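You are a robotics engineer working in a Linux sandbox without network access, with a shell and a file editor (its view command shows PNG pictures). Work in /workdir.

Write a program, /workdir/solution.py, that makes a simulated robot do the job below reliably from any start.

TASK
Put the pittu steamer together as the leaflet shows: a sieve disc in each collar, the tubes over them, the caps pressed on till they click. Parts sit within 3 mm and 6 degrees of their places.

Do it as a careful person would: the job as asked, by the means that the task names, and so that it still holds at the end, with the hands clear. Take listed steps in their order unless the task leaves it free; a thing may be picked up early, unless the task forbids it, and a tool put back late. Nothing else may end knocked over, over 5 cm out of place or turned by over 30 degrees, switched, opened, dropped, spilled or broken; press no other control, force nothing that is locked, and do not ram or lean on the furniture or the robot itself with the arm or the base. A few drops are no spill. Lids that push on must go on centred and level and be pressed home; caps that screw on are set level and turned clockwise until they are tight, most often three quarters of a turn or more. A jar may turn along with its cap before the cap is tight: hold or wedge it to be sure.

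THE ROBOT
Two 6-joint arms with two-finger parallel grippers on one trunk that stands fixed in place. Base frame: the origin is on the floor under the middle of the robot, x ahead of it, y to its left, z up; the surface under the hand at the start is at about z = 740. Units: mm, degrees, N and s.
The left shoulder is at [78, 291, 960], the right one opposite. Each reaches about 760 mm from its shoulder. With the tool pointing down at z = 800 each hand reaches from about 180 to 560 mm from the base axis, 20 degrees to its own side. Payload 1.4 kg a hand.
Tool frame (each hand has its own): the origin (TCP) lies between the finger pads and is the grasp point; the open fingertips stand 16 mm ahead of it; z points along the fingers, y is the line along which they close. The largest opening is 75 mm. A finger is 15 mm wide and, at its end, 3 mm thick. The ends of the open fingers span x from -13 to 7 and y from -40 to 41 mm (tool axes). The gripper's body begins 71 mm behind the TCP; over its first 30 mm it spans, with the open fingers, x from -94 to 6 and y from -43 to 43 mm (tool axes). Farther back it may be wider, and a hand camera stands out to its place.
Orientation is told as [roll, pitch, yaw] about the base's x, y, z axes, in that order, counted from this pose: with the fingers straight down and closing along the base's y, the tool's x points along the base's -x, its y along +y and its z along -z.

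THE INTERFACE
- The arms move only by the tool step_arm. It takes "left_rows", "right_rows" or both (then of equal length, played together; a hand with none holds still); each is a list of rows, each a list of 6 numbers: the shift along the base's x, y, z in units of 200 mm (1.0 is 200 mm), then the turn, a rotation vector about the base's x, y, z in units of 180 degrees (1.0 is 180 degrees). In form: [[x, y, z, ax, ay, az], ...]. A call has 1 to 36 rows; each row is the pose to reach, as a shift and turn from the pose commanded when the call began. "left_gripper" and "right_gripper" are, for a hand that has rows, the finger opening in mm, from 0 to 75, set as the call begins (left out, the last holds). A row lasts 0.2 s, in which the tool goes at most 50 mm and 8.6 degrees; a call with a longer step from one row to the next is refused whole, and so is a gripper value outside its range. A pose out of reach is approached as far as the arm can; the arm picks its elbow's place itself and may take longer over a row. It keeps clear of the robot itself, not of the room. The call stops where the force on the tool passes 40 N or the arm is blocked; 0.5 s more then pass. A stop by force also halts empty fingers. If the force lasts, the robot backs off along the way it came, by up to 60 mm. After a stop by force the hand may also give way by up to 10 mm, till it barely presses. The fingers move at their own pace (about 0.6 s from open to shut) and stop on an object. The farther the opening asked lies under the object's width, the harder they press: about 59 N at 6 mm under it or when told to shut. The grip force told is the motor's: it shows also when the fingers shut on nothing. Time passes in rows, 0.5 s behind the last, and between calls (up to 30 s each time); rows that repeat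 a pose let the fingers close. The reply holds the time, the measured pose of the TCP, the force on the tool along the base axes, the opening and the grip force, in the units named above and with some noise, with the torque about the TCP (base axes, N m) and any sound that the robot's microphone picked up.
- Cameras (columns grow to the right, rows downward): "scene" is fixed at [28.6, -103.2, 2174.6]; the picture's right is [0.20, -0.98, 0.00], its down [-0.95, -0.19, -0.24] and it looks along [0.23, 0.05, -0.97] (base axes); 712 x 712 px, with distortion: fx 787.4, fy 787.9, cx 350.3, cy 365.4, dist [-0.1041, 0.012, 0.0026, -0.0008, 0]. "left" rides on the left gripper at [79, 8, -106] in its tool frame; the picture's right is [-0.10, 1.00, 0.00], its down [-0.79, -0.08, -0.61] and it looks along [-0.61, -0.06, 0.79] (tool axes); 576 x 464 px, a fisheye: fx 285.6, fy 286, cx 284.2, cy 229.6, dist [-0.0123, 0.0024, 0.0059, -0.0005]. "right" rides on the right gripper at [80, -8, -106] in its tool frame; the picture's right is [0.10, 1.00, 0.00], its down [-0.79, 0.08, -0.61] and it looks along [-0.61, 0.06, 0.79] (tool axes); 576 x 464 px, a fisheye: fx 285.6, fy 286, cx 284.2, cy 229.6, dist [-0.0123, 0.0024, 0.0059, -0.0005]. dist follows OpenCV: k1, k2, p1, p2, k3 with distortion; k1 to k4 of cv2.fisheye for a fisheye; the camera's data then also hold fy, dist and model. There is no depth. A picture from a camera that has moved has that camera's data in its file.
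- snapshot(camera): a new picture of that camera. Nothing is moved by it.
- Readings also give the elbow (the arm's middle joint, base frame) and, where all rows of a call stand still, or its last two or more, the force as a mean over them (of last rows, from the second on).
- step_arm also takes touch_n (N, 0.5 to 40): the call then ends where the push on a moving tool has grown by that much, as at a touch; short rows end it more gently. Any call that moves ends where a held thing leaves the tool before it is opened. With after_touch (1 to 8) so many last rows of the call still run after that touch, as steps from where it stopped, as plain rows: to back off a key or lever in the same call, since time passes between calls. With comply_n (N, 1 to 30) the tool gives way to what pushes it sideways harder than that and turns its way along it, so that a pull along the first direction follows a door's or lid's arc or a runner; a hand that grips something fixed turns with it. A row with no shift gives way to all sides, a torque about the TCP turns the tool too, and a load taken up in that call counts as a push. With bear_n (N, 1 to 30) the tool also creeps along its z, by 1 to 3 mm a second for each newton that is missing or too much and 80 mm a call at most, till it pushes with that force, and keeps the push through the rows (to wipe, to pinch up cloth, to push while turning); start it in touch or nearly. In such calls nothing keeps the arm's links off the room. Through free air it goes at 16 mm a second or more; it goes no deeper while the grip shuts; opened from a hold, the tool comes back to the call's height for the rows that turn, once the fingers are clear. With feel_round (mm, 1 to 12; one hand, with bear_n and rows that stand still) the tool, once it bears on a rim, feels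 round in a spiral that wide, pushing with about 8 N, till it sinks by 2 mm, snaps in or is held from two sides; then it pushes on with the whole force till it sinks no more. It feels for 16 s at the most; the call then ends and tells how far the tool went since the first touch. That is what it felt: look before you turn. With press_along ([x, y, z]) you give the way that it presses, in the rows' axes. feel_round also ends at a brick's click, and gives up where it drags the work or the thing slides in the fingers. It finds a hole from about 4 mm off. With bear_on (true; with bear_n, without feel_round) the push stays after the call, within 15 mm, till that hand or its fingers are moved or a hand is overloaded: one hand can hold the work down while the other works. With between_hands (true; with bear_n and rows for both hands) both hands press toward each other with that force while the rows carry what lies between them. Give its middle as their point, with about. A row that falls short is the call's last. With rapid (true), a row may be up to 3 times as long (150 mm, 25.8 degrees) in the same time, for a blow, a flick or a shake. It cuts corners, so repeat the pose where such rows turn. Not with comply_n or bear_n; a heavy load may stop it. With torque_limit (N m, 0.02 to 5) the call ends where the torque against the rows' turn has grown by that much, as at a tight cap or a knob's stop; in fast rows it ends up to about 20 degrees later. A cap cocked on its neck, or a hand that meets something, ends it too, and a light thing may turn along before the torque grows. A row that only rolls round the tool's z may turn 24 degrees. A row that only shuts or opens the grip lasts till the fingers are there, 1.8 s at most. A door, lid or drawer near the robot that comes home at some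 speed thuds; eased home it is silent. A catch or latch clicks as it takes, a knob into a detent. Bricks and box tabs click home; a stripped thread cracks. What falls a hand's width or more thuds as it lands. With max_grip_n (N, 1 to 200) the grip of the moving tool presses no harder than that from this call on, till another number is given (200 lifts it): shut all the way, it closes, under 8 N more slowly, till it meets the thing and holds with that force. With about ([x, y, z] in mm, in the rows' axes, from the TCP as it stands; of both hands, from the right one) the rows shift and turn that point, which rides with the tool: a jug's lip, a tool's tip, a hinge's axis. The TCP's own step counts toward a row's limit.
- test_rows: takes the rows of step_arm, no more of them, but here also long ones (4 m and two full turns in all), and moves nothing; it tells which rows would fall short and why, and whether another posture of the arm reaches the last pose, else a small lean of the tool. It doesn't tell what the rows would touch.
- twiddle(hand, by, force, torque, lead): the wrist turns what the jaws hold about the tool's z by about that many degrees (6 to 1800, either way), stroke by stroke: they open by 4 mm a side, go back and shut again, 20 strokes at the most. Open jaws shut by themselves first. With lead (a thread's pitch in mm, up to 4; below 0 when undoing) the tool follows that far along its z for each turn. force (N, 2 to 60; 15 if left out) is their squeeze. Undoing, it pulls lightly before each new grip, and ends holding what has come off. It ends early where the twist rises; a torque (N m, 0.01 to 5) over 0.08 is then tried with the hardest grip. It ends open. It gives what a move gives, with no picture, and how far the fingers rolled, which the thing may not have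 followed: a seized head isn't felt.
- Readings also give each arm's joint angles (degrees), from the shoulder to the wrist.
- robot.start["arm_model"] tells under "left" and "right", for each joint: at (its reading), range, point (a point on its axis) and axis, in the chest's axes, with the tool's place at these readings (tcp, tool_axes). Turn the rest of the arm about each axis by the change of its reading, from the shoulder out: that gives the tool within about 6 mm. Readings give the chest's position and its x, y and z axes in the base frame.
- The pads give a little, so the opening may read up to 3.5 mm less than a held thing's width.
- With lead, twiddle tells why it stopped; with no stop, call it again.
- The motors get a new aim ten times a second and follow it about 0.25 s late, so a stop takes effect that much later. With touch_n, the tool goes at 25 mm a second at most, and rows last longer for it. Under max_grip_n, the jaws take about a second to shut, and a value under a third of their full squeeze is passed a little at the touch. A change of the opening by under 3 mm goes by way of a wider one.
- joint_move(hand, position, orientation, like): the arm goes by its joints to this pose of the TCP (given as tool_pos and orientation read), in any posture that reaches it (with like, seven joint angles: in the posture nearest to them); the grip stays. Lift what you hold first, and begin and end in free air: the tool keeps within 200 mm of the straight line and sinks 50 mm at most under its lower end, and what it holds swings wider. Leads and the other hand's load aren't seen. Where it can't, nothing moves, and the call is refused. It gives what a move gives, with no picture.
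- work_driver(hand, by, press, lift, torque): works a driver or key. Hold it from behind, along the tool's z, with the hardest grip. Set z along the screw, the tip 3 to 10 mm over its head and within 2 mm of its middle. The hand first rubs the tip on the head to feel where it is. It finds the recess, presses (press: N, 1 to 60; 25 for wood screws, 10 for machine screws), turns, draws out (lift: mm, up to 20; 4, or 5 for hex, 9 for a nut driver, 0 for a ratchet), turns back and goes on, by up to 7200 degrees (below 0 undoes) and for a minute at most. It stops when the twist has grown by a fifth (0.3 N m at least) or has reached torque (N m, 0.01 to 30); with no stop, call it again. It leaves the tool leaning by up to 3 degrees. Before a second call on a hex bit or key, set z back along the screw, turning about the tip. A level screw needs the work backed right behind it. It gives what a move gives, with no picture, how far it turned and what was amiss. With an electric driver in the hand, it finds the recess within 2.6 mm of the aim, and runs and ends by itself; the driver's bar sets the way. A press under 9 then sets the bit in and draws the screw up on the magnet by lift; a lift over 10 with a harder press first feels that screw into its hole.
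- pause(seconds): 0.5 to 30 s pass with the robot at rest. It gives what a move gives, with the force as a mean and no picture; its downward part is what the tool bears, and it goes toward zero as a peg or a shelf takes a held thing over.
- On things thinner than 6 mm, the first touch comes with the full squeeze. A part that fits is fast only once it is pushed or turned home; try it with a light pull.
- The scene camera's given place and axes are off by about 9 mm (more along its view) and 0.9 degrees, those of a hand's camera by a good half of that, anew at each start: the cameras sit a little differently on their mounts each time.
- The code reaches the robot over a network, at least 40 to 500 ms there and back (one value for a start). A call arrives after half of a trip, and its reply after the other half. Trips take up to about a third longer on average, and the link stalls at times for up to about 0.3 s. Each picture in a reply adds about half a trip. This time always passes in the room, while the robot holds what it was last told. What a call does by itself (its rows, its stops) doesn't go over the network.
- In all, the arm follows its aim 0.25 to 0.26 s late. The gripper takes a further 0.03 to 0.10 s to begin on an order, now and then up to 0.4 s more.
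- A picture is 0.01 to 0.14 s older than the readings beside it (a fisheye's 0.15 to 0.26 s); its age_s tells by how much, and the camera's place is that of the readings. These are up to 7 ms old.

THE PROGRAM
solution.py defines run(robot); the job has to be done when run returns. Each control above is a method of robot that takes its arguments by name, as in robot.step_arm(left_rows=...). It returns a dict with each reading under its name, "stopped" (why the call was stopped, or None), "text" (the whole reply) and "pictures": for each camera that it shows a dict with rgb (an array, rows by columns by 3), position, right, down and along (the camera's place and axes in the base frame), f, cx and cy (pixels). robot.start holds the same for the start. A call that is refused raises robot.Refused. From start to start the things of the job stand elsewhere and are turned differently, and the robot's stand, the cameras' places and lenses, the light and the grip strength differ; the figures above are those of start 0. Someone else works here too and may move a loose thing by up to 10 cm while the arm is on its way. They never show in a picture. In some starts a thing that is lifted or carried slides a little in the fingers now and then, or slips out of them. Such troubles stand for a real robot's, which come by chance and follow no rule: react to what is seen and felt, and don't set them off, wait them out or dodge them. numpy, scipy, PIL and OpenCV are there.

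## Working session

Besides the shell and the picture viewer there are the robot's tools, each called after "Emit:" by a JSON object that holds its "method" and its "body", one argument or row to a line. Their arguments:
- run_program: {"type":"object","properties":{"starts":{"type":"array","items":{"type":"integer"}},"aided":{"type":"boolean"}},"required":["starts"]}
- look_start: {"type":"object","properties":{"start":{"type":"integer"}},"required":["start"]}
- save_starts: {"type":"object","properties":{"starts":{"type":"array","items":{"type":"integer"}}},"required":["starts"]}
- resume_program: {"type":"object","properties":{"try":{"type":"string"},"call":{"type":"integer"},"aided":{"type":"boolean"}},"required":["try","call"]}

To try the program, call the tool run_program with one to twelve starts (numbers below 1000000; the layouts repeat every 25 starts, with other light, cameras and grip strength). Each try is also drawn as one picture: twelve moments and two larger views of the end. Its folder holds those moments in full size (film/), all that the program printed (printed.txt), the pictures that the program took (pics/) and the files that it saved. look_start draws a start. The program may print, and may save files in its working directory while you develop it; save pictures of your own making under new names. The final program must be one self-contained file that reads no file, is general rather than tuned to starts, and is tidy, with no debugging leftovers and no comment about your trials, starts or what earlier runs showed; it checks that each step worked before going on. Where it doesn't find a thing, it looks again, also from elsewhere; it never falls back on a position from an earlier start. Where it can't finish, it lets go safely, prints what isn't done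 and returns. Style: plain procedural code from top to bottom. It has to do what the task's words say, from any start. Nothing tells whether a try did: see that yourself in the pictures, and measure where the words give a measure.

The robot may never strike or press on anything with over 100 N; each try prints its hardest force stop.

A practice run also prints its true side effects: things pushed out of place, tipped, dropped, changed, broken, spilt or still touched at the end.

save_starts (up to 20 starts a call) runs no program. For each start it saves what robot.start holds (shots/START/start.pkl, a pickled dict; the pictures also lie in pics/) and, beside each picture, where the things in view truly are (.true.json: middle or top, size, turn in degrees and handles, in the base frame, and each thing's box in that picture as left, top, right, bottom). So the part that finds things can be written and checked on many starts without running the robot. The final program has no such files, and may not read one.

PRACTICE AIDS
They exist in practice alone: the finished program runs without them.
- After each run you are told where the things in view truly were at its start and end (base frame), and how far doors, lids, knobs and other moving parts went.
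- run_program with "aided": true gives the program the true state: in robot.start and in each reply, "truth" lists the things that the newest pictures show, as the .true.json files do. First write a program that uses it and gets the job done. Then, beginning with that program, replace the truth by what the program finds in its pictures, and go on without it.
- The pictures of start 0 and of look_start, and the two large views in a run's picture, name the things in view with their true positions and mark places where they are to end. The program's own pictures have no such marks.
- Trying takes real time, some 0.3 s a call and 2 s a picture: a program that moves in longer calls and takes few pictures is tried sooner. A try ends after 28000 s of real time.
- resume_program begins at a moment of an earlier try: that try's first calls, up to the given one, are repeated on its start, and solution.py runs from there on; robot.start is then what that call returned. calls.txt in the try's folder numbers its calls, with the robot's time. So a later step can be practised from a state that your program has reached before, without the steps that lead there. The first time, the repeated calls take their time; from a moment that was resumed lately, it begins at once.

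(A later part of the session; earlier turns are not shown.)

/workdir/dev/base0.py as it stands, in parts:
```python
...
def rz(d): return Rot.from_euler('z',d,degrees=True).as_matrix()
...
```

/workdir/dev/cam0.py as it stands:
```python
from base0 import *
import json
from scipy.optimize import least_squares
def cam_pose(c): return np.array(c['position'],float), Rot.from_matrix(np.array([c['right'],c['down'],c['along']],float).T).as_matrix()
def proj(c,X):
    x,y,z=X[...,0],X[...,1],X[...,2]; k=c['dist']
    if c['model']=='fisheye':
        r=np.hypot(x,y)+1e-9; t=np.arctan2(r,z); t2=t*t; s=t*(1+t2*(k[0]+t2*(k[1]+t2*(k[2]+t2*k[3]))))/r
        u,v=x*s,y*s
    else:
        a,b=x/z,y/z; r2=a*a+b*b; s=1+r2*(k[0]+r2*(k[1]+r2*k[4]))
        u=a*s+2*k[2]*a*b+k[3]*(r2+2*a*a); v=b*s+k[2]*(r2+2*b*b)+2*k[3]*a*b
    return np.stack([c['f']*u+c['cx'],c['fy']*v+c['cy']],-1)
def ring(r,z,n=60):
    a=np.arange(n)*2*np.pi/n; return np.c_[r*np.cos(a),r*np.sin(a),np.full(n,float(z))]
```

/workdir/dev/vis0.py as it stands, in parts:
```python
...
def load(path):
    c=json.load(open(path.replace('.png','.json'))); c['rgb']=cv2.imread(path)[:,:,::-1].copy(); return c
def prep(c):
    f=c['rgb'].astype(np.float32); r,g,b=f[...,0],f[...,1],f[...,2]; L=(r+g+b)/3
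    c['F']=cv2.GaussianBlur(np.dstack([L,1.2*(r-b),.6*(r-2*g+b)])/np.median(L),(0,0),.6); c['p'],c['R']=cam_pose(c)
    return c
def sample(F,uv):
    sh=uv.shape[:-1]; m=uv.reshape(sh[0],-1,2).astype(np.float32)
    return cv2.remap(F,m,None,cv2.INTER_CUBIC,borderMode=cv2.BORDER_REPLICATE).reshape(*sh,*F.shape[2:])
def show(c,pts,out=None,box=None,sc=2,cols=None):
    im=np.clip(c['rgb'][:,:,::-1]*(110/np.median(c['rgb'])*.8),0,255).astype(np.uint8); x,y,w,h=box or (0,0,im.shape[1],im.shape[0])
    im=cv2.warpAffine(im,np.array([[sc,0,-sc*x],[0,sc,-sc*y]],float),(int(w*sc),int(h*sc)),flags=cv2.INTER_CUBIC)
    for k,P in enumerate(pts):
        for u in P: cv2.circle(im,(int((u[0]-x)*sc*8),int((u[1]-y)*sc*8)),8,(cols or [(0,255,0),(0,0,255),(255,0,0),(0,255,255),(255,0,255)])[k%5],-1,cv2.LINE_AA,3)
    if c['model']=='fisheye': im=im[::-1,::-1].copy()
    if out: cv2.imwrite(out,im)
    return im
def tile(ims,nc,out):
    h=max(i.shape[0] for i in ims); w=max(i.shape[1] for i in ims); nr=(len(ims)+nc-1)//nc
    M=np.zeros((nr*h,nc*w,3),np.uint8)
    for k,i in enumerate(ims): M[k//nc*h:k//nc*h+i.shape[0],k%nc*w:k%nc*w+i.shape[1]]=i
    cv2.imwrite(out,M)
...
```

```bash
cd /workdir; cat dev/e4.py; cat dev/fing.py; cat shots/0/pics/*scene*.true.json | head -c 3500; ls shots/0 shots/0/pics; ls runs/008_start3 runs/008_start3/pics | head -60
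```

```text
def run(robot):
    robot=Rec(robot); rng=np.random.default_rng(int(robot.start['left_tool_pos'][1]*10))
    cmd={}
    for h in ['left','right']:
        p,R=np.array([340,230.*SIDE[h],990]),attitude(-15*SIDE[h],15); jm(robot,h,p,R,0); cmd[h]=ik(h,p,R)
    def move(tg):
        n=int(max(max(np.abs(tg[h]-cmd[h]).max()/4,np.abs((tg[h]-cmd[h])[1:4].sum())/4) for h in tg))+3; k={}
        for h in tg:
            p0,R0=fk(h,cmd[h]); rows=[]
            for i in list(range(1,n+1))+[n]*4:
                p,R=fk(h,cmd[h]+(tg[h]-cmd[h])*i/n); rows.append([float(x) for x in [*((p-p0)/200),*(Rot.from_matrix(R@R0.T).as_rotvec(degrees=True)/180)]])
            k[h+'_rows']=rows; cmd[h]=tg[h]
        r=robot.step_arm(**k); print(r['t'],r['stopped'],[cmd[h]-np.delete(r[h+'_joint angles'],2) for h in cmd])
    for i in range(14):
        tg={}
        for h in cmd:
            s=SIDE[h]
            while True:
                p=np.array([rng.uniform(300,540),s*rng.uniform(110,340),rng.uniform(930,1040)]); az=np.degrees(np.arctan2(p[1]-300*s,p[0]-60))
                yaw=az+rng.uniform(-40,40); lean=rng.uniform(0,40)
                if not -60<s*yaw<10: continue
                q=ik(h,p,attitude(yaw,lean))
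                if q is not None and q[1]>0 and 30<q[2]<125 and abs(q[3])<83 and np.abs(q-cmd[h]).max()<90: break
            tg[h]=q
        move(tg); robot.snapshot(camera='left'); robot.snapshot(camera='right')
    robot.save()
from vis0 import *
np.set_printoptions(precision=2,suppress=True,linewidth=200)
L=pickle.load(open('../runs/007_start3/log.pkl','rb'))
MOUNT={}
for h in SIDE:
    ps=[];Rs=[]
    for s in range(40):
        S=pickle.load(open(f'../shots/{s}/start.pkl','rb')); p,R=pose_of(S,h); cp,cR=cam_pose(S['pictures'][h]); ps.append(R.T@(cp-p)); Rs.append(R.T@cR)
    MOUNT[h]=(np.mean(ps,0),Rot.from_matrix(Rs).mean().as_matrix())
def lines(G,w):
    out=[]
    for sg in (1,-1):
        for A,B,n in [(G[0],G[1],8),(G[1],G[2],16),(G[3],G[4],3),(G[4],G[5],16),(G[3],G[0],1)]:
            t=((np.arange(n)+1)/(n+1))[:,None]; P=A+(B-A)*t; T=np.tile((B-A)/np.linalg.norm(B-A),(n,1))
            out.append(np.c_[(P+[0,w/2,0])*[1,sg,1],T*[1,sg,1]])
    o=np.vstack(out); return o[:,:3],o[:,3:]
def pr(c,m,P):
    p,R=MOUNT[c['h']]; return proj(c,(P-p-m[:3])@(Rot.from_rotvec(m[3:],degrees=True).as_matrix()@R))
def meas(c,m,G,wd):
    P,T=lines(G,c['w']); u=pr(c,m,P); t=pr(c,m,P+T*.5)-u; t/=np.linalg.norm(t,axis=1)[:,None]; n=t[:,::-1]*[1,-1]
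    o=np.arange(-wd-1,wd+1.01,.25); pf=sum(sample(c['F'],u[:,None]+n[:,None]*o[None,:,None]+t[:,None]*k) for k in (-.7,0,.7))
    g=np.linalg.norm(pf[:,4:]-pf[:,:-4],axis=2); o=o[2:-2]; k=g[:,1:-1].argmax(1)+1; i=np.arange(len(u))
    a,b,d=g[i,k-1],g[i,k],g[i,k+1]; off=o[k]+.25*np.clip(.5*(a-d)/np.minimum(a-2*b+d,-1e-6),-1,1)
    return u+n*off[:,None],n,np.clip(b/.4,0,1)
if __name__=='__main__':
    print(MOUNT)
    c=load('../runs/007_start3/pics/042_left.png'); p,R=MOUNT['left']
    for nm,sg,a,b in [('ti',1,(362.3,192),(297.5,196.5)),('to',1,(367.5,190.7),(302,195.5)),('k1',1,(395,224),(319,229)),('k2',1,(466,286),(380,301)),('base',1,(492.5,337),(401.5,361)),('ti',-1,(208.3,205),(270.7,198.5)),('to',-1,(203,205.3),(266.3,198.7)),('k1',-1,(180,238),(252,235)),('k2',-1,(109,319),(186,325)),('base',-1,(101.5,339),(182,345))]:
        f=least_squares(lambda x:np.r_[proj(c,((x+[0,37.55,0])*[1,sg,1]-p)@R)-a,proj(c,((x+[0,6.05,0])*[1,sg,1]-p)@R)-b],[0,0,0]); print(nm,sg,f.x,f.fun)
    G=np.array([[7,2.3,16],[7,5.5,-8],[7,21,-42],[7,0,16],[-5,0,16],[-45,0,-35]],float)
    V=[]
    for s in range(40):
        for h in SIDE:
            c=prep(load(f'../shots/{s}/pics/000_{h}.png')); c['h']=h; c['w']=pickle.load(open(f'../shots/{s}/start.pkl','rb'))[h+'_gripper_width']; c['id']=(s,h); V.append(c)
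    for h,fs in [('left',['042','045','048','052']),('right',['043','046','049','053'])]:
        for f,w in zip(fs,[75,55.05,30.1,12.1]):
            c=prep(load(f'../runs/007_start3/pics/{f}_{h}.png')); c['h']=h; c['w']=w; c['id']=(3,h); V.append(c)
    M={c['id']:np.zeros(6) for c in V}; sig=np.array([3,3,3,.3,.3,.3]); G0=G.copy()
    for it,wd in enumerate([14,10,6,4,3,2,2,1.5,1.5,1.5]):
        for c in V: c['m']=meas(c,M[c['id']],G,wd)
        def res(c,m,G): u,n,w=c['m']; return ((pr(c,m,lines(G,c['w'])[0])-u)*n).sum(1)*w
        # joint Gauss-Newton
        ids=list(M); N=18+6*len(ids); H=np.zeros((N,N)); g=np.zeros(N); rs=[]
        for c in V:
            m=M[c['id']]; r=res(c,m,G); J=np.array([(res(c,m,G+e[:18].reshape(6,3))-r)/.01 if e[:18].any() else (res(c,m+e[18:],G)-r)/.01 for e in np.eye(24)*.01]).T
            w=1/(1+(r/(wd/4))**2)/(wd/4)**2*(5 if c['w']<70 else 1); ix=np.r_[:18,18+6*ids.index(c['id'])+np.arange(6)]
            H[np.ix_(ix,ix)]+=J.T@(J*w[:,None]); g[ix]+=J.T@(w*r); rs.append(np.median(abs(r)))
        pw=np.r_[np.array([1,.3,.3, 1,.3,3, 1,.3,3, .3,30,.3, .3,30,.3, .1,30,3])**2,np.tile(1/sig**2,len(ids))]; x=np.r_[(G-G0).ravel(),np.concatenate([M[i] for i in ids])]
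        d=-np.linalg.solve(H+np.diag(pw),g+pw*x); G=G+d[:18].reshape(6,3)
        for k,i in enumerate(ids): M[i]=M[i]+d[18+6*k:24+6*k]
        print(it,np.median(rs),np.max(rs))
    print(G)
    for h in SIDE: A=np.array([M[i] for i in M if i[1]==h]); print(h,A.mean(0),A.std(0),abs(A).max(0))
    pickle.dump(M,open('mounts.pkl','wb'))
    tile([show(c,[pr(c,M[c['id']],lines(G,c['w'])[0])],box=(110,170,380,200),sc=2.4) for c in [V[0],V[3],V[14],V[81],V[83],V[86]]],2,'../view/a.png')
{"time_s": 0.0, "things": [{"name": "steamer pot", "centre": [484.0, 94.0, 781.0], "size": [191.0, 191.0, 82.0], "yaw": 72.0, "tilt": 0, "foot_top_z": [740.0, 822.0], "box": [237, 239, 332, 342]}, {"name": "three-collar lid", "centre": [617.0, 360.0, 753.0], "size": [184.0, 184.0, 26.0], "yaw": 13.0, "tilt": 0, "foot_top_z": [740.0, 766.0], "box": [115, 166, 209, 254]}, {"name": "sieve disc", "centre": [317.0, -1.0, 751.0], "size": [41.0, 41.0, 22.0], "yaw": -108.0, "tilt": 0, "foot_top_z": [740.0, 762.0], "box": [303, 381, 325, 403]}, {"name": "steaming tube", "centre": [506.0, -122.0, 802.0], "size": [60.0, 60.0, 125.0], "yaw": 75.0, "tilt": 0, "foot_top_z": [740.0, 865.0]}, {"name": "sieve disc", "centre": [370.0, 428.0, 751.0], "size": [41.0, 41.0, 22.0], "yaw": 12.0, "tilt": 0, "foot_top_z": [740.0, 762.0], "box": [86, 313, 107, 334]}, {"name": "steaming tube", "centre": [536.0, -407.0, 802.0], "size": [60.0, 60.0, 125.0], "yaw": -111.0, "tilt": 0, "foot_top_z": [740.0, 865.0], "box": [531, 283, 579, 334]}, {"name": "sieve disc", "centre": [278.0, 225.0, 751.0], "size": [41.0, 41.0, 22.0], "yaw": 114.0, "tilt": 0, "foot_top_z": [740.0, 762.0], "box": [187, 378, 200, 401]}, {"name": "steaming tube", "centre": [396.0, -238.0, 802.0], "size": [60.0, 60.0, 125.0], "yaw": 79.0, "tilt": 0, "foot_top_z":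 [740.0, 865.0], "box": [444, 342, 473, 383]}, {"name": "tube cap", "centre": [287.0, -294.0, 755.0], "size": [59.0, 59.0, 31.0], "yaw": 127.0, "tilt": 0, "foot_top_z": [740.0, 771.0], "box": [460, 443, 479, 452]}, {"name": "tube cap", "centre": [367.0, -120.0, 755.0], "size": [59.0, 59.0, 31.0], "yaw": -166.0, "tilt": 0, "foot_top_z": [740.0, 771.0], "box": [367, 363, 398, 393]}, {"name": "tube cap", "centre": [403.0, -366.0, 755.0], "size": [59.0, 59.0, 31.0], "yaw": -146.0, "tilt": 0, "foot_top_z": [740.0, 771.0], "box": [500, 365, 533, 398]}]}shots/0:
pics
start.pkl

shots/0/pics:
000_left.json
000_left.png
000_left.true.json
000_right.json
000_right.png
000_right.true.json
000_scene.json
000_scene.png
000_scene.true.json
runs/008_start3:
calls.txt
film
film.png
log.pkl
pics
printed.txt
solution.py

runs/008_start3/pics:
000_left.json
000_left.png
000_right.json
000_right.png
000_scene.json
000_scene.png
005_left.json
005_left.png
006_right.json
006_right.png
008_left.json
008_left.png
009_right.json
009_right.png
012_left.json
012_left.png
013_right.json
013_right.png
015_left.json
015_left.png
016_right.json
016_right.png
019_left.json
019_left.png
020_right.json
020_right.png
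022_left.json
022_left.png
023_right.json
023_right.png
026_left.json
026_left.png
027_right.json
027_right.png
030_left.json
030_left.png
031_right.json
031_right.png
033_left.json
033_left.png
034_right.json
034_right.png
037_left.json
037_left.png
038_right.json
038_right.png
040_left.json
040_left.png
041_right.json
041_right.png
```

View /workdir/start0/pics/000_scene.png

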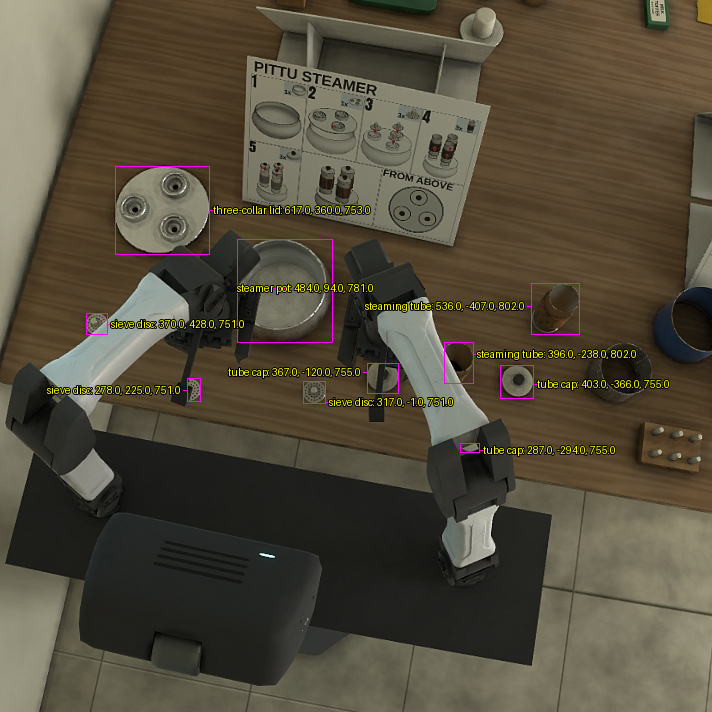

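```bash
cd /workdir; cat tools/crop.py; ls runs/004_start0/pics | grep png | tr '\n' ' '; python tools/crop.py view/a.png 3 1 runs/004_start0/pics/009_left.png,0,0,576,464 runs/004_start0/pics/015_left.png,0,0,576,464 runs/004_start0/pics/020_left.png,0,0,576,464 runs/004_start0/pics/026_left.png,0,0,576,464 runs/004_start0/pics/034_right.png,0,0,576,464 runs/004_start0/pics/040_right.png,0,0,576,464
```

```text
import sys, cv2, numpy as np
# out ncols scale file,x,y,w,h ...
out=sys.argv[1]; nc=int(sys.argv[2]); sc=float(sys.argv[3]); ims=[]
for a in sys.argv[4:]:
    f,x,y,w,h=a.split(','); x,y,w,h=map(int,(x,y,w,h))
    i=cv2.imread(f)[y:y+h,x:x+w].astype(np.float32)
    i=np.clip(i*235/np.percentile(i,99.5),0,255).astype(np.uint8)
    ims.append(cv2.resize(i,None,fx=sc,fy=sc,interpolation=cv2.INTER_CUBIC)[::-1,::-1] if 'scene' not in f else cv2.resize(i,None,fx=sc,fy=sc,interpolation=cv2.INTER_CUBIC))
h=max(i.shape[0] for i in ims); w=max(i.shape[1] for i in ims); nr=(len(ims)+nc-1)//nc
M=np.zeros((nr*h,nc*w,3),np.uint8)
for k,i in enumerate(ims): M[k//nc*h:k//nc*h+i.shape[0],k%nc*w:k%nc*w+i.shape[1]]=i
cv2.imwrite(out,M)
000_left.png 000_right.png 000_scene.png 002_left.png 004_left.png 007_left.png 009_left.png 013_left.png 015_left.png 017_left.png 020_left.png 023_left.png 026_left.png 030_right.png 032_right.png 034_right.png 037_right.png 039_right.png 041_right.png 044_right.png 045_scene.png [ WARN:0@0.214] global loadsave.cpp:275 findDecoder imread_('runs/004_start0/pics/040_right.png'): can't open/read file: check file path/integrity
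Traceback (most recent call last):
  File "/workdir/tools/crop.py", line 6, in <module>
    i=cv2.imread(f)[y:y+h,x:x+w].astype(np.float32)
      ~~~~~~~~~~~~~^^^^^^^^^^^^^
TypeError: 'NoneType' object is not subscriptable
```

```bash
cd /workdir; python tools/crop.py view/a.png 3 1 runs/004_start0/pics/009_left.png,0,0,576,464 runs/004_start0/pics/015_left.png,0,0,576,464 runs/004_start0/pics/020_left.png,0,0,576,464 runs/004_start0/pics/026_left.png,0,0,576,464 runs/004_start0/pics/034_right.png,0,0,576,464 runs/004_start0/pics/041_right.png,0,0,576,464
```

```text
(no output)
```

View /workdir/view/a.png

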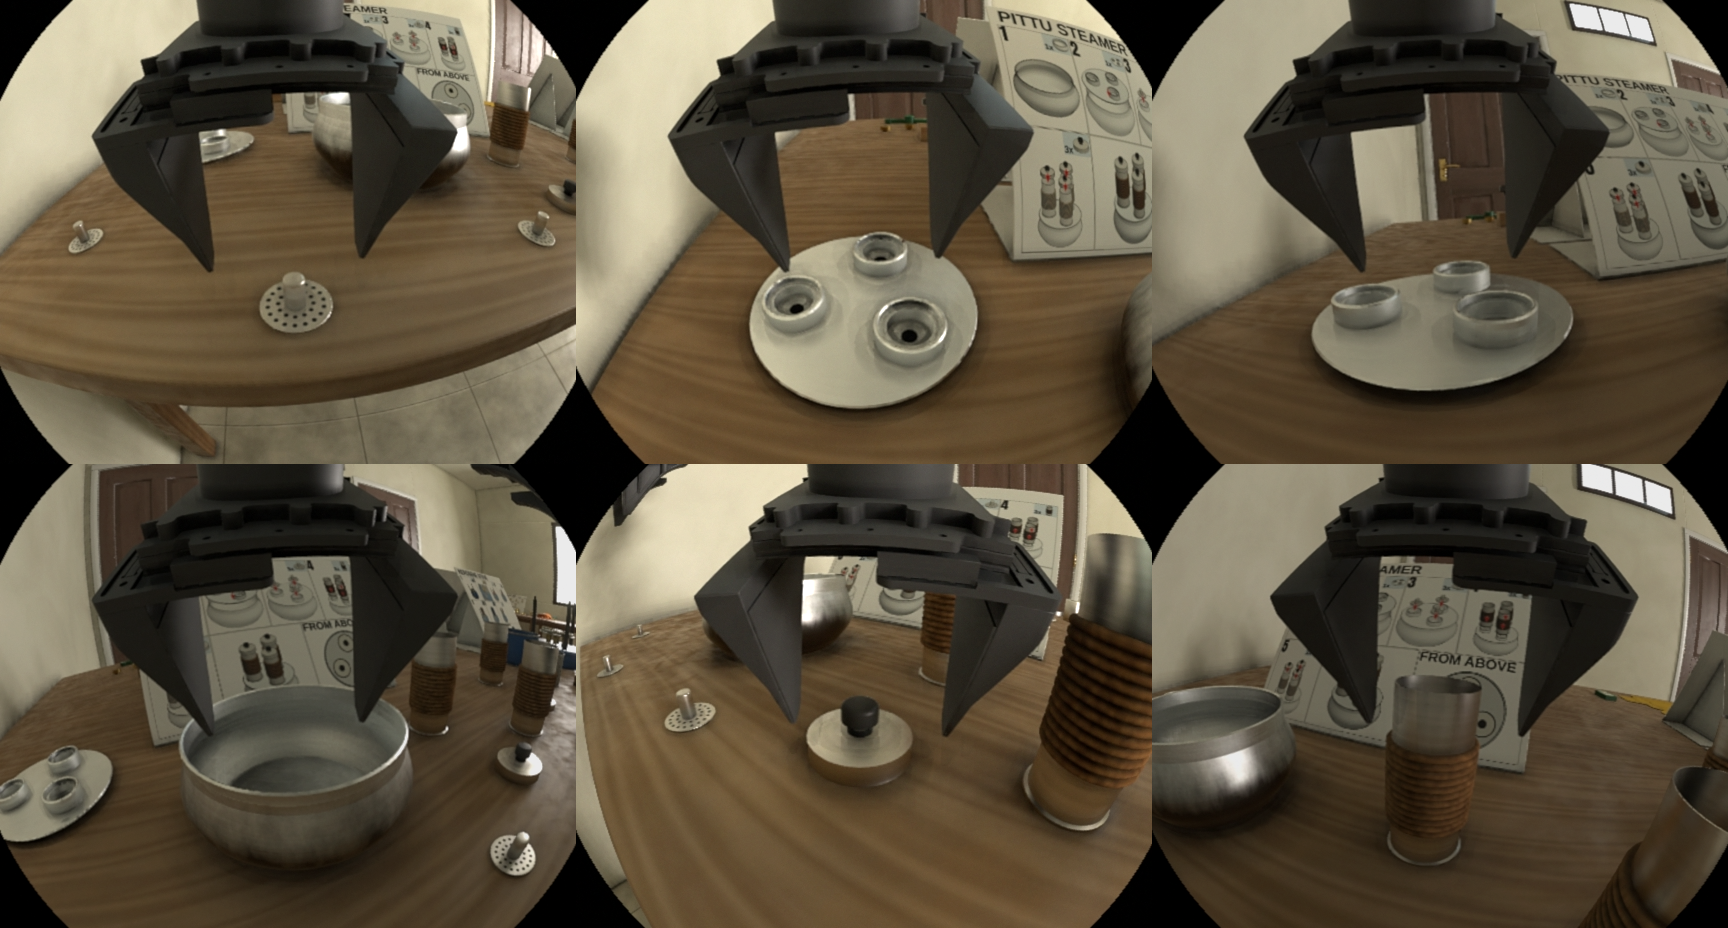

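```bash
cd /workdir; P=runs/004_start0/pics; python tools/crop.py view/a.png 3 4 $P/009_left.png,215,110,130,110 $P/015_left.png,180,80,130,110 $P/020_left.png,170,90,130,110 $P/034_right.png,228,130,130,110 $P/041_right.png,235,50,130,110 $P/041_right.png,225,160,130,110
```

```text
(no output)
```

View /workdir/view/a.png

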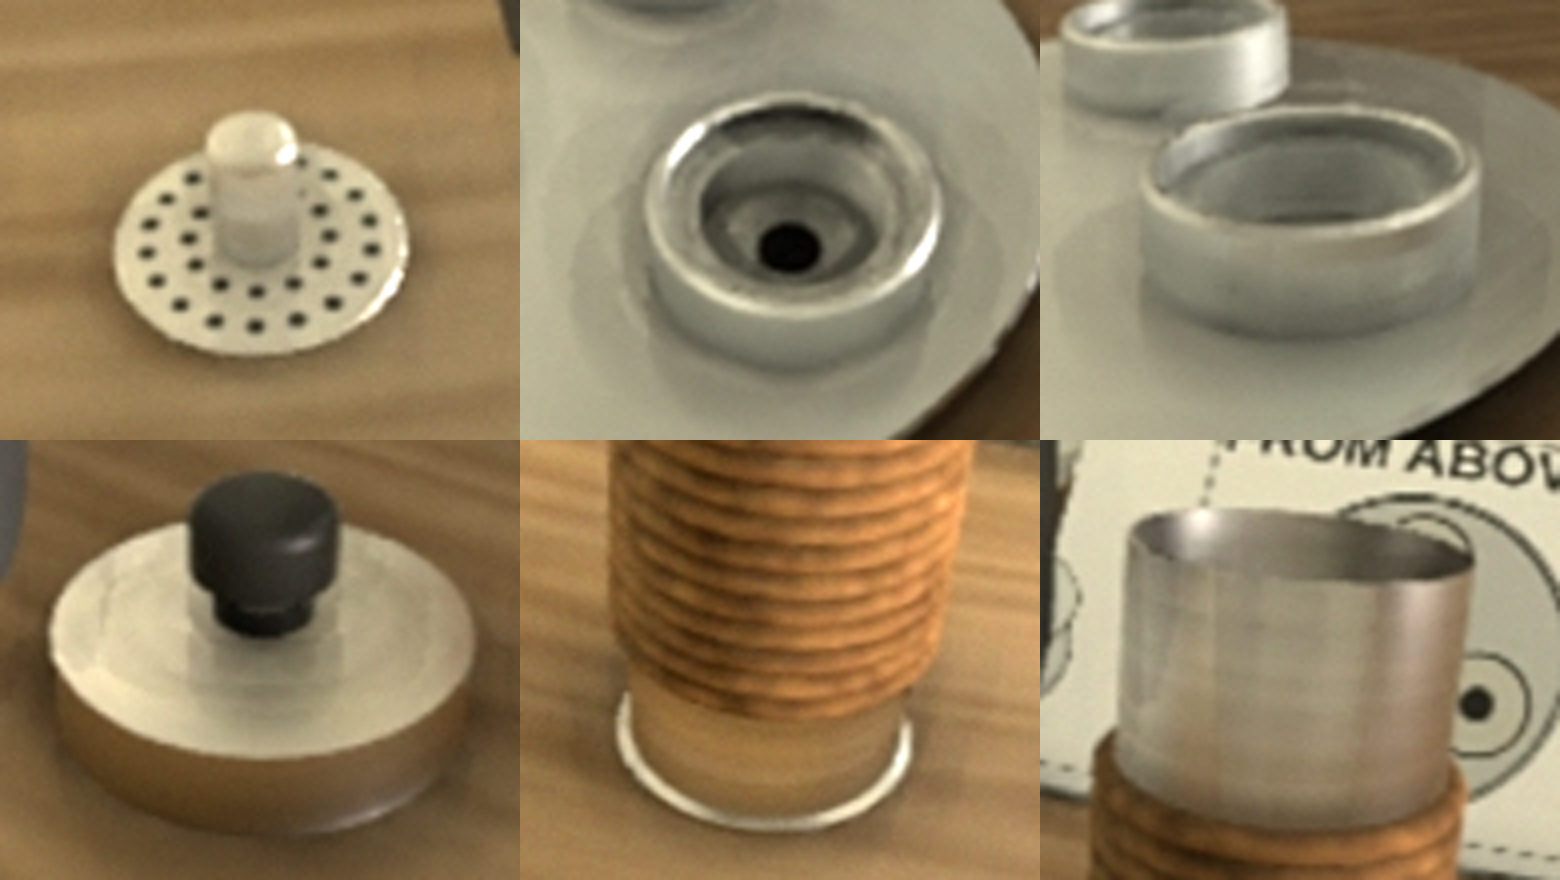

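```bash
cd /workdir; python - <<'E'
import pickle,json
L=pickle.load(open('runs/008_start3/log.pkl','rb'))
for n,k,r in L[:6]: print(n,list(r.keys()))
print(L[3][2]['pictures']); print(L[3][2].get('truth'))
print(L[2][2]['text'])
S=pickle.load(open('shots/3/start.pkl','rb')); print(S['arm_model']['left']); print(S['text'][:1500])
L=pickle.load(open('runs/004_start0/log.pkl','rb')); print([(i,n) for i,(n,k,r) in enumerate(L)], 'truth' in L[1][2])
E
cat runs/008_start3/calls.txt | head -8; cat runs/008_start3/pics/005_left.json
```

```text
joint_move ['stopped', 'text', 't', 'left_tool_pos', 'left_orientation', 'left_ft_force', 'left_wrist_torque', 'left_gripper_width', 'left_grip_force', 'left_joint angles', 'left_elbow', 'right_tool_pos', 'right_orientation', 'right_ft_force', 'right_wrist_torque', 'right_gripper_width', 'right_grip_force', 'right_joint angles', 'right_elbow', 'chest position', 'chest axes', 'truth', 'pictures']
joint_move ['stopped', 'text', 't', 'left_tool_pos', 'left_orientation', 'left_ft_force', 'left_wrist_torque', 'left_gripper_width', 'left_grip_force', 'left_joint angles', 'left_elbow', 'right_tool_pos', 'right_orientation', 'right_ft_force', 'right_wrist_torque', 'right_gripper_width', 'right_grip_force', 'right_joint angles', 'right_elbow', 'chest position', 'chest axes', 'truth', 'pictures']
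step_arm ['stopped', 'text', 't', 'left_tool_pos', 'left_orientation', 'left_ft_force', 'left_mean force', 'left_wrist_torque', 'left_gripper_width', 'left_grip_force', 'left_joint angles', 'left_elbow', 'right_tool_pos', 'right_orientation', 'right_ft_force', 'right_mean force', 'right_wrist_torque', 'right_gripper_width', 'right_grip_force', 'right_joint angles', 'right_elbow', "left joints allow a turn about the tool's z of", "right joints allow a turn about the tool's z of", 'chest position', 'chest axes', 'truth', 'pictures']
snapshot ['stopped', 'text', 'taken', 'truth', 'pictures']
snapshot ['stopped', 'text', 'taken', 'truth', 'pictures']
step_arm ['stopped', 'text', 't', 'left_tool_pos', 'left_orientation', 'left_ft_force', 'left_mean force', 'left_wrist_torque', 'left_gripper_width', 'left_grip_force', 'left_joint angles', 'left_elbow', 'right_tool_pos', 'right_orientation', 'right_ft_force', 'right_mean force', 'right_wrist_torque', 'right_gripper_width', 'right_grip_force', 'right_joint angles', 'right_elbow', "left joints allow a turn about the tool's z of", "right joints allow a turn about the tool's z of", 'chest position', 'chest axes', 'truth', 'pictures']
{'left': {'position': array([ 288.3,  325.8, 1033.2]), 'right': array([-0.0334,  0.9993,  0.0174]), 'down': array([0.5761, 0.0051, 0.8173]), 'along': array([ 0.8167,  0.0373, -0.5759]), 'f': 285.6, 'cx': 284.2, 'cy': 229.6, 'fy': 286.0, 'dist': array([-0.0123,  0.0024,  0.0059, -0.0005]), 'model': 'fisheye', 'age_s': 0.162}}
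[{'name': 'steamer pot', 'centre': [504.0, -51.0, 781.0], 'size': [191.0, 191.0, 82.0], 'yaw': 84.0, 'tilt': 0, 'foot_top_z': [740.0, 822.0]}, {'name': 'three-collar lid', 'centre': [481.0, 332.0, 753.0], 'size': [184.0, 184.0, 26.0], 'yaw': 95.0, 'tilt': 0, 'foot_top_z': [740.0, 766.0]}, {'name': 'sieve disc', 'centre': [295.0, 159.0, 751.0], 'size': [41.0, 41.0, 22.0], 'yaw': -50.0, 'tilt': 0, 'foot_top_z': [740.0, 762.0]}, {'name': 'steaming tube', 'centre': [520.0, -250.0, 802.0], 'size': [60.0, 60.0, 125.0], 'yaw': -14.0, 'tilt': 0, 'foot_top_z': [740.0, 865.0]}, {'name': 'sieve disc', 'centre': [283.0, -8.0, 751.0], 'size': [41.0, 41.0, 22.0], 'yaw': -178.0, 'tilt': 0, 'foot_top_z': [740.0, 762.0]}, {'name': 'steaming tube', 'centre': [421.0, -309.0, 802.0], 'size': [60.0, 60.0, 125.0], 'yaw': 1.0, 'tilt': 0, 'foot_top_z': [740.0, 865.0]}, {'name': 'sieve disc', 'centre': [495.0, 169.0, 751.0], 'size': [41.0, 41.0, 22.0], 'yaw': 121.0, 'tilt': 0, 'foot_top_z': [740.0, 762.0]}, {'name': 'steaming tube', 'centre': [535.0, -366.0, 802.0], 'size': [60.0, 60.0, 125.0], 'yaw': -111.0, 'tilt': 0, 'foot_top_z': [740.0, 865.0]}, {'name': 'tube cap', 'centre': [335.0, -103.0, 755.0], 'size': [59.0, 59.0, 31.0], 'yaw': 163.0, 'tilt': 0, 'foot_top_z': [740.0, 771.0]}, {'name': 'tube cap', 'centre': [427.0, -220.0, 755.0], 'size': [59.0, 59.0, 31.0], 'yaw': -111.0, 'tilt': 0, 'foot_top_z': [740.0, 771.0]}, {'name': 'tube cap', 'centre': [298.0, -298.0, 755.0], 'size': [59.0, 59.0, 31.0], 'yaw': 26.0, 'tilt': 0, 'foot_top_z': [740.0, 771.0]}, {'name': 'wide pierced sleeve', 'centre': [445.0, -545.0, 778.0], 'size': [96.0, 96.0, 76.0], 'yaw': -90.0, 'tilt': 0, 'foot_top_z': [740.0, 816.0]}, {'name': 'leaflet', 'centre': [734.0, 14.0, 873.0], 'size': [420.0, 193.0, 265.0], 'yaw':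 -93.0, 'tilt': 0, 'foot_top_z': [740.0, 1005.0]}, {'name': 'stove wick', 'centre': [350.0, -624.0, 774.0], 'size': [10.0, 10.0, 56.0], 'yaw': -90.0, 'tilt': 0, 'foot_top_z': [746.0, 802.0]}]
t: 6.2
left_tool_pos: [395.7, 331.0, 954.4]
left_orientation: [-0.7, -17.1, 7.4]
left_ft_force: [-6.4, -1.3, -2.0]
left_mean force: [-7.11, -1.3, -1.81]
left_wrist_torque: [-0.09, 0.16, -0.11]
left_gripper_width: 75.1
left_grip_force: 0.0
left_joint angles: [-5.6, 8.2, 0.0, 101.2, 53.6, 89.8, 1.8]
left_elbow: [117.1, 308.1, 1220.7]
right_tool_pos: [458.2, -261.1, 1005.8]
right_orientation: [-1.3, -11.7, 19.9]
right_ft_force: [-11.6, -0.2, -6.2]
right_mean force: [-11.14, -0.16, -5.95]
right_wrist_torque: [-0.04, -0.14, -0.08]
right_gripper_width: 74.9
right_grip_force: 0.1
right_joint angles: [6.5, 29.0, 0.0, 61.3, 78.1, 88.6, -13.2]
right_elbow: [206.9, -282.0, 1192.4]
left joints allow a turn about the tool's z of: [120.0, -120.0]
right joints allow a turn about the tool's z of: [140.0, -100.0]
chest position: [-0.1, -0.2, 960.1]
chest axes: [[1.0, 0.0, 0.0], [0.0, 1.0, 0.0], [0.0, 0.0, 1.0]]
{'at': [33.7, 19.33, 0.0, 81.44, 77.95, 88.83, 32.91], 'range': [[-148.0, 173.0], [-88.0, 118.0], [0.0, 0.0], [2.0, 175.0], [-88.0, 88.0], [2.0, 178.0], [-118.0, 118.0]], 'point': [[60.0, 300.0, -40.9], [76.6, 288.9, 0.0], [76.6, 288.9, 0.0], [149.3, 240.4, 249.1], [358.9, 100.7, 262.3], [393.1, 77.8, 189.2], [360.6, 98.7, 153.0]], 'axis': [[0.0, 0.0, -1.0], [0.5548, 0.832, 0.0], [0.0, 0.0, 0.0], [0.5548, 0.832, 0.0], [0.5548, 0.832, 0.0], [0.8318, -0.5547, 0.0224], [-0.0073, 0.0294, 0.9995]], 'slides': [False, False, False, False, False, False, False], 'tcp': [317.5, 95.5, 21.7], 'tool_axes': [[-0.9999, 0.0138, -0.0077], [0.0141, 0.9995, -0.0293], [0.0073, -0.0294, -0.9995]]}
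t: 0.0
left_tool_pos: [317.4, 95.6, 981.8]
left_orientation: [-1.7, -0.4, -0.8]
left_ft_force: [-0.4, -0.6, 0.4]
left_wrist_torque: [-0.04, -0.01, 0.02]
left_gripper_width: 75.1
left_grip_force: 0.0
left_joint angles: [33.7, 19.3, 0.0, 81.4, 77.9, 88.8, 32.9]
left_elbow: [147.3, 238.9, 1206.4]
right_tool_pos: [309.1, -145.5, 984.4]
right_orientation: [0.1, -2.5, 0.3]
right_ft_force: [0.0, -0.6, 0.6]
right_wrist_torque: [0.02, -0.04, -0.02]
right_gripper_width: 74.9
right_grip_force: 0.1
right_joint angles: [28.3, 10.8, 0.0, 91.4, 75.5, 91.1, 28.0]
right_elbow: [122.7, -265.5, 1217.2]
chest position: [-0.1, -0.2, 960.1]
chest axes: [[1.0, 0.0004, 0.0], [-0.0004, 1.0, 0.0], [0.0, 0.0, 1.0]]
[(0, 'step_arm'), (1, 'snapshot'), (2, 'step_arm'), (3, 'snapshot'), (4, 'step_arm'), (5, 'snapshot'), (6, 'step_arm'), (7, 'snapshot'), (8, 'step_arm'), (9, 'step_arm'), (10, 'snapshot'), (11, 'step_arm'), (12, 'snapshot'), (13, 'step_arm'), (14, 'snapshot'), (15, 'step_arm'), (16, 'snapshot'), (17, 'step_arm'), (18, 'step_arm'), (19, 'snapshot'), (20, 'step_arm'), (21, 'snapshot'), (22, 'step_arm'), (23, 'step_arm'), (24, 'snapshot'), (25, 'step_arm'), (26, 'snapshot'), (27, 'step_arm'), (28, 'snapshot'), (29, 'step_arm'), (30, 'snapshot'), (31, 'step_arm'), (32, 'snapshot'), (33, 'step_arm'), (34, 'snapshot'), (35, 'step_arm'), (36, 'snapshot'), (37, 'snapshot')] True
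1 1.1 s joint_move
2 2.1 s joint_move
3 6.2 s step_arm
4 6.3 s snapshot
5 6.5 s snapshot
6 10.9 s step_arm
7 11.0 s snapshot
8 11.2 s snapshot
{"position": [288.3, 325.8, 1033.2], "right": [-0.0334, 0.9993, 0.0174], "down": [0.5761, 0.0051, 0.8173], "along": [0.8167, 0.0373, -0.5759], "f": 285.6, "cx": 284.2, "cy": 229.6, "fy": 286.0, "dist": [-0.0123, 0.0024, 0.0059, -0.0005], "model": "fisheye", "age_s": 0.162}
```

```bash
cd /workdir/dev; cat > vis1.py <<'E'
from vis0 import *
np.set_printoptions(precision=2,suppress=True,linewidth=200)
STEP,LIGHT,DARK,RIDGE=0,1,2,3
def frame(p=(0,0,0),R=np.eye(3)):
    T=np.eye(4); T[:3,:3]=R; T[:3,3]=p; return T
def apply(T,P): return P@T[:3,:3].T+T[:3,3]
inv=np.linalg.inv
def twist(v): return frame(v[:3],Rot.from_rotvec(v[3:],degrees=True).as_matrix())
PITCH=[51.,0.]
# rings: r,z,look,n ; sides: r,z0,z1,look,n ; profile
SH={'disc':dict(rings=[[20.5,1.,LIGHT,32],[6,21,STEP,8]],sides=[[6,10,20,STEP,2]],profile=[(20,0),(20,1),(5.5,1),(5.5,21),(0,21)]),
    'cap':dict(rings=[[29.3,14,STEP,36],[29.3,0.3,STEP,24],[9.5,30,DARK,12],[6.5,14.5,DARK,8]],sides=[[10,22,29,DARK,2],[29.3,2,12,STEP,2]],profile=[(29,0),(29,13.8),(6,13.8),(6,20),(9.5,20),(9.5,29),(0,29)]),
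    'tube':dict(rings=[[28.7,1,RIDGE,40],[27,125,STEP,40],[27,91,STEP,24],[28,24,STEP,24]],sides=[[30,28,86,STEP,8],[27,95,122,STEP,5],[27,5,22,STEP,2]],profile=[(26.5,0),(26.5,124.5)]),
    'plate':dict(rings=[[92,12,STEP,64]],sides=[],profile=[(0,11),(91,11)]),
    'collar':dict(rings=[[23.8,25.5,RIDGE,24],[5.7,12,DARK,10],[25,12.5,STEP,24]],sides=[[25,14,23,STEP,2]],profile=[(24.5,12),(24.5,25),(22,25),(21,21),(17,21),(17,12)]),
    'pot':dict(rings=[[87,82,RIDGE,64],[87,81.9,STEP,64]],sides=[[95,36,44,STEP,2]],profile=[(70,0),(90,20),(95,40),(86,74),(86,81)])}
def pieces(kind):
    if kind!='lid': return [(kind,np.zeros(3))]
    return [('plate',np.zeros(3))]+[('collar',rz(PITCH[1]+120*i)@[PITCH[0],0,0]) for i in range(3)]
def hidden(kind,P,eye):
    out=np.zeros(len(P),bool)
    for name,off in pieces(kind):
        pr=np.array(SH[name]['profile'],float); (r0,z0),(r1,z1)=pr[:-1].T,pr[1:].T
        A=P-off; D=eye-P; L=np.linalg.norm(D,axis=1)[:,None]; D=D/L
        dz=np.where(z1==z0,.01,z1-z0); k=(r1-r0)/dz
        ra=r0+k*(A[:,2:]-z0); rd=k*D[:,2:]
        a=(D[:,:2]**2).sum(1)[:,None]-rd**2; b=(A[:,:2]*D[:,:2]).sum(1)[:,None]-ra*rd; c=(A[:,:2]**2).sum(1)[:,None]-ra**2
        disc=b*b-a*c; s=np.sqrt(np.maximum(disc,0))
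        for t in ((-b+s)/a,(-b-s)/a):
            f=(A[:,2:]+t*D[:,2:]-z0)/dz
            out|=((disc>0)&(t>1.5)&(t<L)&(f>=0)&(f<=1)).any(1)
    return out
def outline(kind,eye):
    Ps,Ns,Ks,Is=[],[],[],[]
    for name,off in pieces(kind):
        e=eye-off; az=np.arctan2(e[1],e[0])
        for j,(r,z,look,n) in enumerate(SH[name]['rings']):
            a=az+(np.arange(n)+.5)*2*np.pi/n; out=np.c_[np.cos(a),np.sin(a),np.zeros(n)]; P=out*r+[0,0,z]
            N=np.cross(np.cross([0,0,1],out),e-P)*np.sign(e[2]-z); N/=np.linalg.norm(N,axis=1)[:,None]
            Ps.append(P+off); Ns.append(N); Ks+=[look]*n; Is+=[(name,'rings',j)]*n
        for j,(r,z0,z1,look,n) in enumerate(SH[name]['sides']):
            if np.hypot(*e[:2])<r*1.2: continue
            a=az+np.repeat([1,-1],n)*np.arccos(r/np.hypot(*e[:2])); N=np.c_[np.cos(a),np.sin(a),np.zeros(2*n)]
            Ps.append(N*r+off+np.tile(np.linspace(z0,z1,n),2)[:,None]*[0,0,1]); Ns.append(N); Ks+=[look]*2*n; Is+=[(name,'sides',j)]*2*n
    P=np.vstack(Ps); ok=~hidden(kind,P,eye)
    return P[ok],np.vstack(Ns)[ok],np.array(Ks)[ok],[i for i,o in zip(Is,ok) if o]
FING=np.array([(7.1,2.8,14.5),(7,7.2,-10.6),(7.1,20.2,-42),(7,24,-56),(7,25,-72),(7.7,0,16.5),(-6.7,0,16.4),(-6.7,2.8,16),(-43.5,.5,-34.5),(-66,0,-65),(7,0,-72)])
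def prep2(c,h=None,w=75,m=np.zeros(6)):
    prep(c); F=c['F']; gx=cv2.Sobel(F,-1,1,0)/8; gy=cv2.Sobel(F,-1,0,1)/8
    xx,yy,xy=(gx*gx).sum(2),(gy*gy).sum(2),(gx*gy).sum(2)
    J=cv2.GaussianBlur(np.dstack([xx-yy,2*xy,xx+yy]),(0,0),1.0); c['O']=J[...,:2]/(J[...,2:]+.03**2)
    M=np.zeros(F.shape[:2],np.uint8)
    if h:
        import fing
        cv2.circle(M,(int(c['cx']),int(c['cy'])),300,1,-1)
        for sg in (1,-1):
            u=fing.pr(dict(c,h=h),m,(FING+[0,w/2,0])*[1,sg,1]); cv2.fillConvexPoly(M,cv2.convexHull(u.astype(np.int32)),0)
        M[325:,100:480]=0
        M=cv2.erode(M,np.ones((7,7),np.uint8),borderValue=0)
    else: M[3:-3,3:-3]=1
    c['M']=M.astype(np.float32); c['O']=c['O']*c['M'][...,None]; c['T']=frame(c['p'],c['R'])
    return c
def lin(F,uv):
    sh=uv.shape[:-1]; m=uv.reshape(sh[0],-1,2).astype(np.float32)
    return cv2.remap(F,m,None,cv2.INTER_LINEAR).reshape(*sh,*F.shape[2:])
def seen(c,kind,T,others=()):
    eye=c['T'][:3,3]; P,N,K,I=outline(kind,apply(inv(T),eye)); P=apply(T,P); N=N@T[:3,:3].T
    ok=lin(c['M'],proj(c,apply(inv(c['T']),P))[None])[0]>.99
    for k,To in others: ok&=~hidden(k,apply(inv(To),P),apply(inv(To),eye))
    return P[ok],N[ok],K[ok],[i for i,o in zip(I,ok) if o]
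def scores(c,P,N,shifts):
    Ti=inv(c['T']); X=apply(Ti,P); n=proj(c,X+N@Ti[:3,:3].T)-proj(c,X); a=2*np.arctan2(n[:,1],n[:,0])
    O=lin(c['O'],proj(c,X[None]+(shifts@Ti[:3,:3].T)[:,None]))
    return (O[...,0]*np.cos(a)+O[...,1]*np.sin(a)).mean(1)
def edges(c,P,N,K,wd):
    Ti=inv(c['T']); X=apply(Ti,P); Nc=N@Ti[:3,:3].T; u=proj(c,X); n=proj(c,X+.1*Nc)-u; g=np.linalg.norm(n,axis=1); n/=g[:,None]; t=n[:,::-1]*[1,-1]
    o=np.arange(-wd-1.5,wd+1.51,.5); pf=sum(sample(c['F'],u[:,None]+n[:,None]*o[None,:,None]+t[:,None]*k) for k in (-1,0,1))/3
    d=pf[:,4:-2]-pf[:,2:-4]; L=pf[...,0]; mid=L[:,3:-3]
    resp=np.choose(K[:,None],[np.linalg.norm(d,axis=2),-d[...,0],d[...,0],np.minimum(mid-L[:,:-6],mid-L[:,6:])*.5+(2*mid-L[:,:-6]-L[:,6:])*.25]); o=o[3:-3]
    a,b,e=resp[:,:-2],resp[:,1:-1],resp[:,2:]; pk=np.where((b>=a)&(b>=e),np.maximum(b,0),0)
    k=(np.sqrt(pk)*(1-.6*(o[1:-1]/wd)**2)).argmax(1); i=np.arange(len(u)); a,b,e=a[i,k],b[i,k],e[i,k]
    off=o[k+1]+.5*np.clip(.5*(a-e)/np.minimum(a-2*b+e,-1e-6),-.5,.5); s=pk[i,k]
    return off,g*10,s*s/(s*s+.06**2),u+n*off[:,None]
def block(c,kind,T,wd,others=()):
    P,N,K,I=seen(c,kind,T,others)
    if len(P)<6: return np.zeros((6,6)),np.zeros(6),None
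    off,g,w,u=edges(c,P,N,K,wd); sg=max(.35,wd/3); w=w/(1+(off/sg)**2)
    J=np.c_[N,np.cross(P-T[:3,3],N)*np.pi/180]*g[:,None]
    return J.T@(J*w[:,None])/sg**2,J.T@(w*off)/sg**2,dict(P=P,N=N,K=K,I=I,off=off,g=g,w=w,u=u,J=J,sg=sg)
def nudge(T,v): return frame(T[:3,3]+v[:3],Rot.from_rotvec(v[3:],degrees=True).as_matrix()@T[:3,:3])
def lever(T,c):
    A=np.eye(6); A[:3,3:]=np.cross(np.eye(3),T[:3,3]-c).T*np.pi/180; return A
KIND={'steamer pot':'pot','three-collar lid':'lid','sieve disc':'disc','steaming tube':'tube','tube cap':'cap'}
def truth_parts(tr): return [(KIND[t['name']],frame([*t['centre'][:2],t['foot_top_z'][0]],rz(t['yaw']))) for t in tr if t['name'] in KIND]
def views(run):
    L=pickle.load(open(run+'/log.pkl','rb')); fs=sorted(f for f in glob.glob(run+'/pics/*.png') if '/000_' not in f); out=[]; last=None
    sn=[]
    for n,k,r in L:
        if n=='snapshot': sn.append((k['camera'],r,last))
        else: last=r
    for f,(h,r,last) in zip(fs,sn):
        assert h in f
        if h!='scene': out.append((f,h,r,last))
    return out
E
cat > t1.py <<'E'
from vis1 import *
import sys
M=pickle.load(open('mounts.pkl','rb'))
def coarse(c,parts):
    # search over camera pan/tilt, using all parts in view
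    tot=0; g=np.arange(-9,9.1,.3); A=np.stack(np.meshgrid(g,g),-1).reshape(-1,2); Rs=Rot.from_rotvec(np.c_[A,np.zeros(len(A))],degrees=True).as_matrix()
    O=cv2.GaussianBlur(c['O'],(0,0),2.5)
    for k,T in parts:
        P,N,K,I=seen(c,k,T)
        if len(P)<10: continue
        Ti=inv(c['T']); X=apply(Ti,P); n=proj(c,X+N@Ti[:3,:3].T)-proj(c,X); a=2*np.arctan2(n[:,1],n[:,0])
        o=lin(O,proj(c,X@Rs)); s=(o[...,0]*np.cos(a)+o[...,1]*np.sin(a)).sum(1)/np.sqrt(len(P)); tot=tot+np.maximum(s,0)**1.5
    return Rs[np.argmax(tot)] if np.ndim(tot) else np.eye(3)
def fitcam(c,parts,wds=(10,8,6,4,3,2,2,1.5),T0=None):
    T0=c['T'].copy() if T0 is None else T0; S0=np.diag(1/np.array([10,10,10,2.5,2.5,2.5])**2)
    for wd in wds:
        H=S0.copy(); g=-S0@np.r_[c['T'][:3,3]-T0[:3,3],Rot.from_matrix(c['T'][:3,:3]@T0[:3,:3].T).as_rotvec(degrees=True)]; c['info']=[]
        for i,(k,T) in enumerate(parts):
            Hk,gk,info=block(c,k,T,wd,[p for j,p in enumerate(parts) if j!=i and p[0] in('pot','tube')]); A=-lever(T,c['T'][:3,3]); H+=A.T@Hk@A; g+=A.T@gk; c['info'].append(info)
        c['T']=nudge(c['T'],np.linalg.solve(H,g))
    c['H']=H
if __name__=='__main__':
    ims=[]
    for f,h,r,last in views('../runs/004_start0'):
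        c=prep2(load(f),h,75,M[0,h]); parts=truth_parts(r['truth']); T0=c['T'].copy()
        c['T']=c['T']@frame(R=coarse(c,parts)); fitcam(c,parts,T0=T0); D=inv(T0)@c['T']
        print(f[-13:],D[:3,3],Rot.from_matrix(D[:3,:3]).as_rotvec(degrees=True),[round(i['w'].mean(),2) for i in c['info'] if i])
        ims.append(show(c,[np.vstack([proj(c,apply(inv(c['T']),i['P'])) for i in c['info'] if i])],box=(0,0,576,330),sc=1.5))
    tile([ims[i] for i in (3,5,7,9,12,15)],2,'../view/a.png')
E
python t1.py
```

```text
/002_left.png [-11.43  -5.55  -0.53] [-1.48  2.63  0.27] [np.float64(0.35), np.float64(0.24), np.float64(0.74), np.float64(0.36), np.float64(0.59), np.float64(0.36), np.float64(0.69), np.float64(0.49), np.float64(0.23)]
/004_left.png [-7.52 -4.02  0.31] [-1.21  2.4   0.14] [np.float64(0.69), np.float64(0.37), np.float64(0.72), np.float64(0.18), np.float64(0.24), np.float64(0.14)]
/007_left.png [-7.51 -2.3   0.85] [-0.98  2.35  0.1 ] [np.float64(0.18), np.float64(0.65), np.float64(0.31), np.float64(0.78), np.float64(0.26), np.float64(0.11)]
/009_left.png [-7.25 -3.77 -0.06] [-1.42  2.31  0.04] [np.float64(0.34), np.float64(0.63), np.float64(0.4), np.float64(0.71), np.float64(0.18), np.float64(0.53), np.float64(0.1)]
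/013_left.png [-12.23  -5.8    0.45] [-1.85  3.01 -0.09] [np.float64(0.36), np.float64(0.21)]
/015_left.png [-5.47  4.14 -2.11] [-3.6  -1.89 -1.07] [np.float64(0.05), np.float64(0.1)]
/017_left.png [-1.47  1.39 -4.67] [ 0.27 -0.91  1.55] [np.float64(0.24)]
/020_left.png [ 3.14  2.67 -3.97] [ 0.2  -1.86  0.6 ] [np.float64(0.28)]
/023_left.png [-10.76  -0.83  -1.02] [-0.79  2.74  0.73] [np.float64(0.36), np.float64(0.19), np.float64(0.55), np.float64(0.34), np.float64(0.44), np.float64(0.44), np.float64(0.28), np.float64(0.31)]
/026_left.png [-10.91  -2.26  -4.96] [0.13 2.14 0.61] [np.float64(0.39), np.float64(0.13), np.float64(0.53), np.float64(0.26), np.float64(0.45), np.float64(0.34), np.float64(0.23), np.float64(0.47)]
030_right.png [-0.47 -0.21 -2.09] [ 1.6  -0.68  0.65] [np.float64(0.65), np.float64(0.17), np.float64(0.71), np.float64(0.66), np.float64(0.36), np.float64(0.35), np.float64(0.63)]
032_right.png [-2.74  0.99 -0.86] [ 2.33 -0.25  0.94] [np.float64(0.61), np.float64(0.08), np.float64(0.74), np.float64(0.64), np.float64(0.24), np.float64(0.28)]
034_right.png [-3.3  -2.79 -1.96] [2.43 0.02 0.5 ] [np.float64(0.6), np.float64(0.24), np.float64(0.67), np.float64(0.76), np.float64(0.16), np.float64(0.28)]
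037_right.png [-1.46 -3.45  1.15] [ 1.59 -0.02  0.34] [np.float64(0.41), np.float64(0.22), np.float64(0.72), np.float64(0.22), np.float64(0.68), np.float64(0.32), np.float64(0.33), np.float64(0.27), np.float64(0.36)]
039_right.png [-2.55 -3.47  0.81] [ 1.59 -0.07  0.92] [np.float64(0.38), np.float64(0.23), np.float64(0.19), np.float64(0.52)]
041_right.png [-4.63 -5.49  0.48] [ 2.41 -0.   -0.12] [np.float64(0.38), np.float64(0.84), np.float64(0.27), np.float64(0.38), np.float64(0.34)]
044_right.png [-5.86 -3.49  2.02] [4.24 0.05 0.33] [np.float64(0.32), np.float64(0.32), np.float64(0.64), np.float64(0.4)]
```

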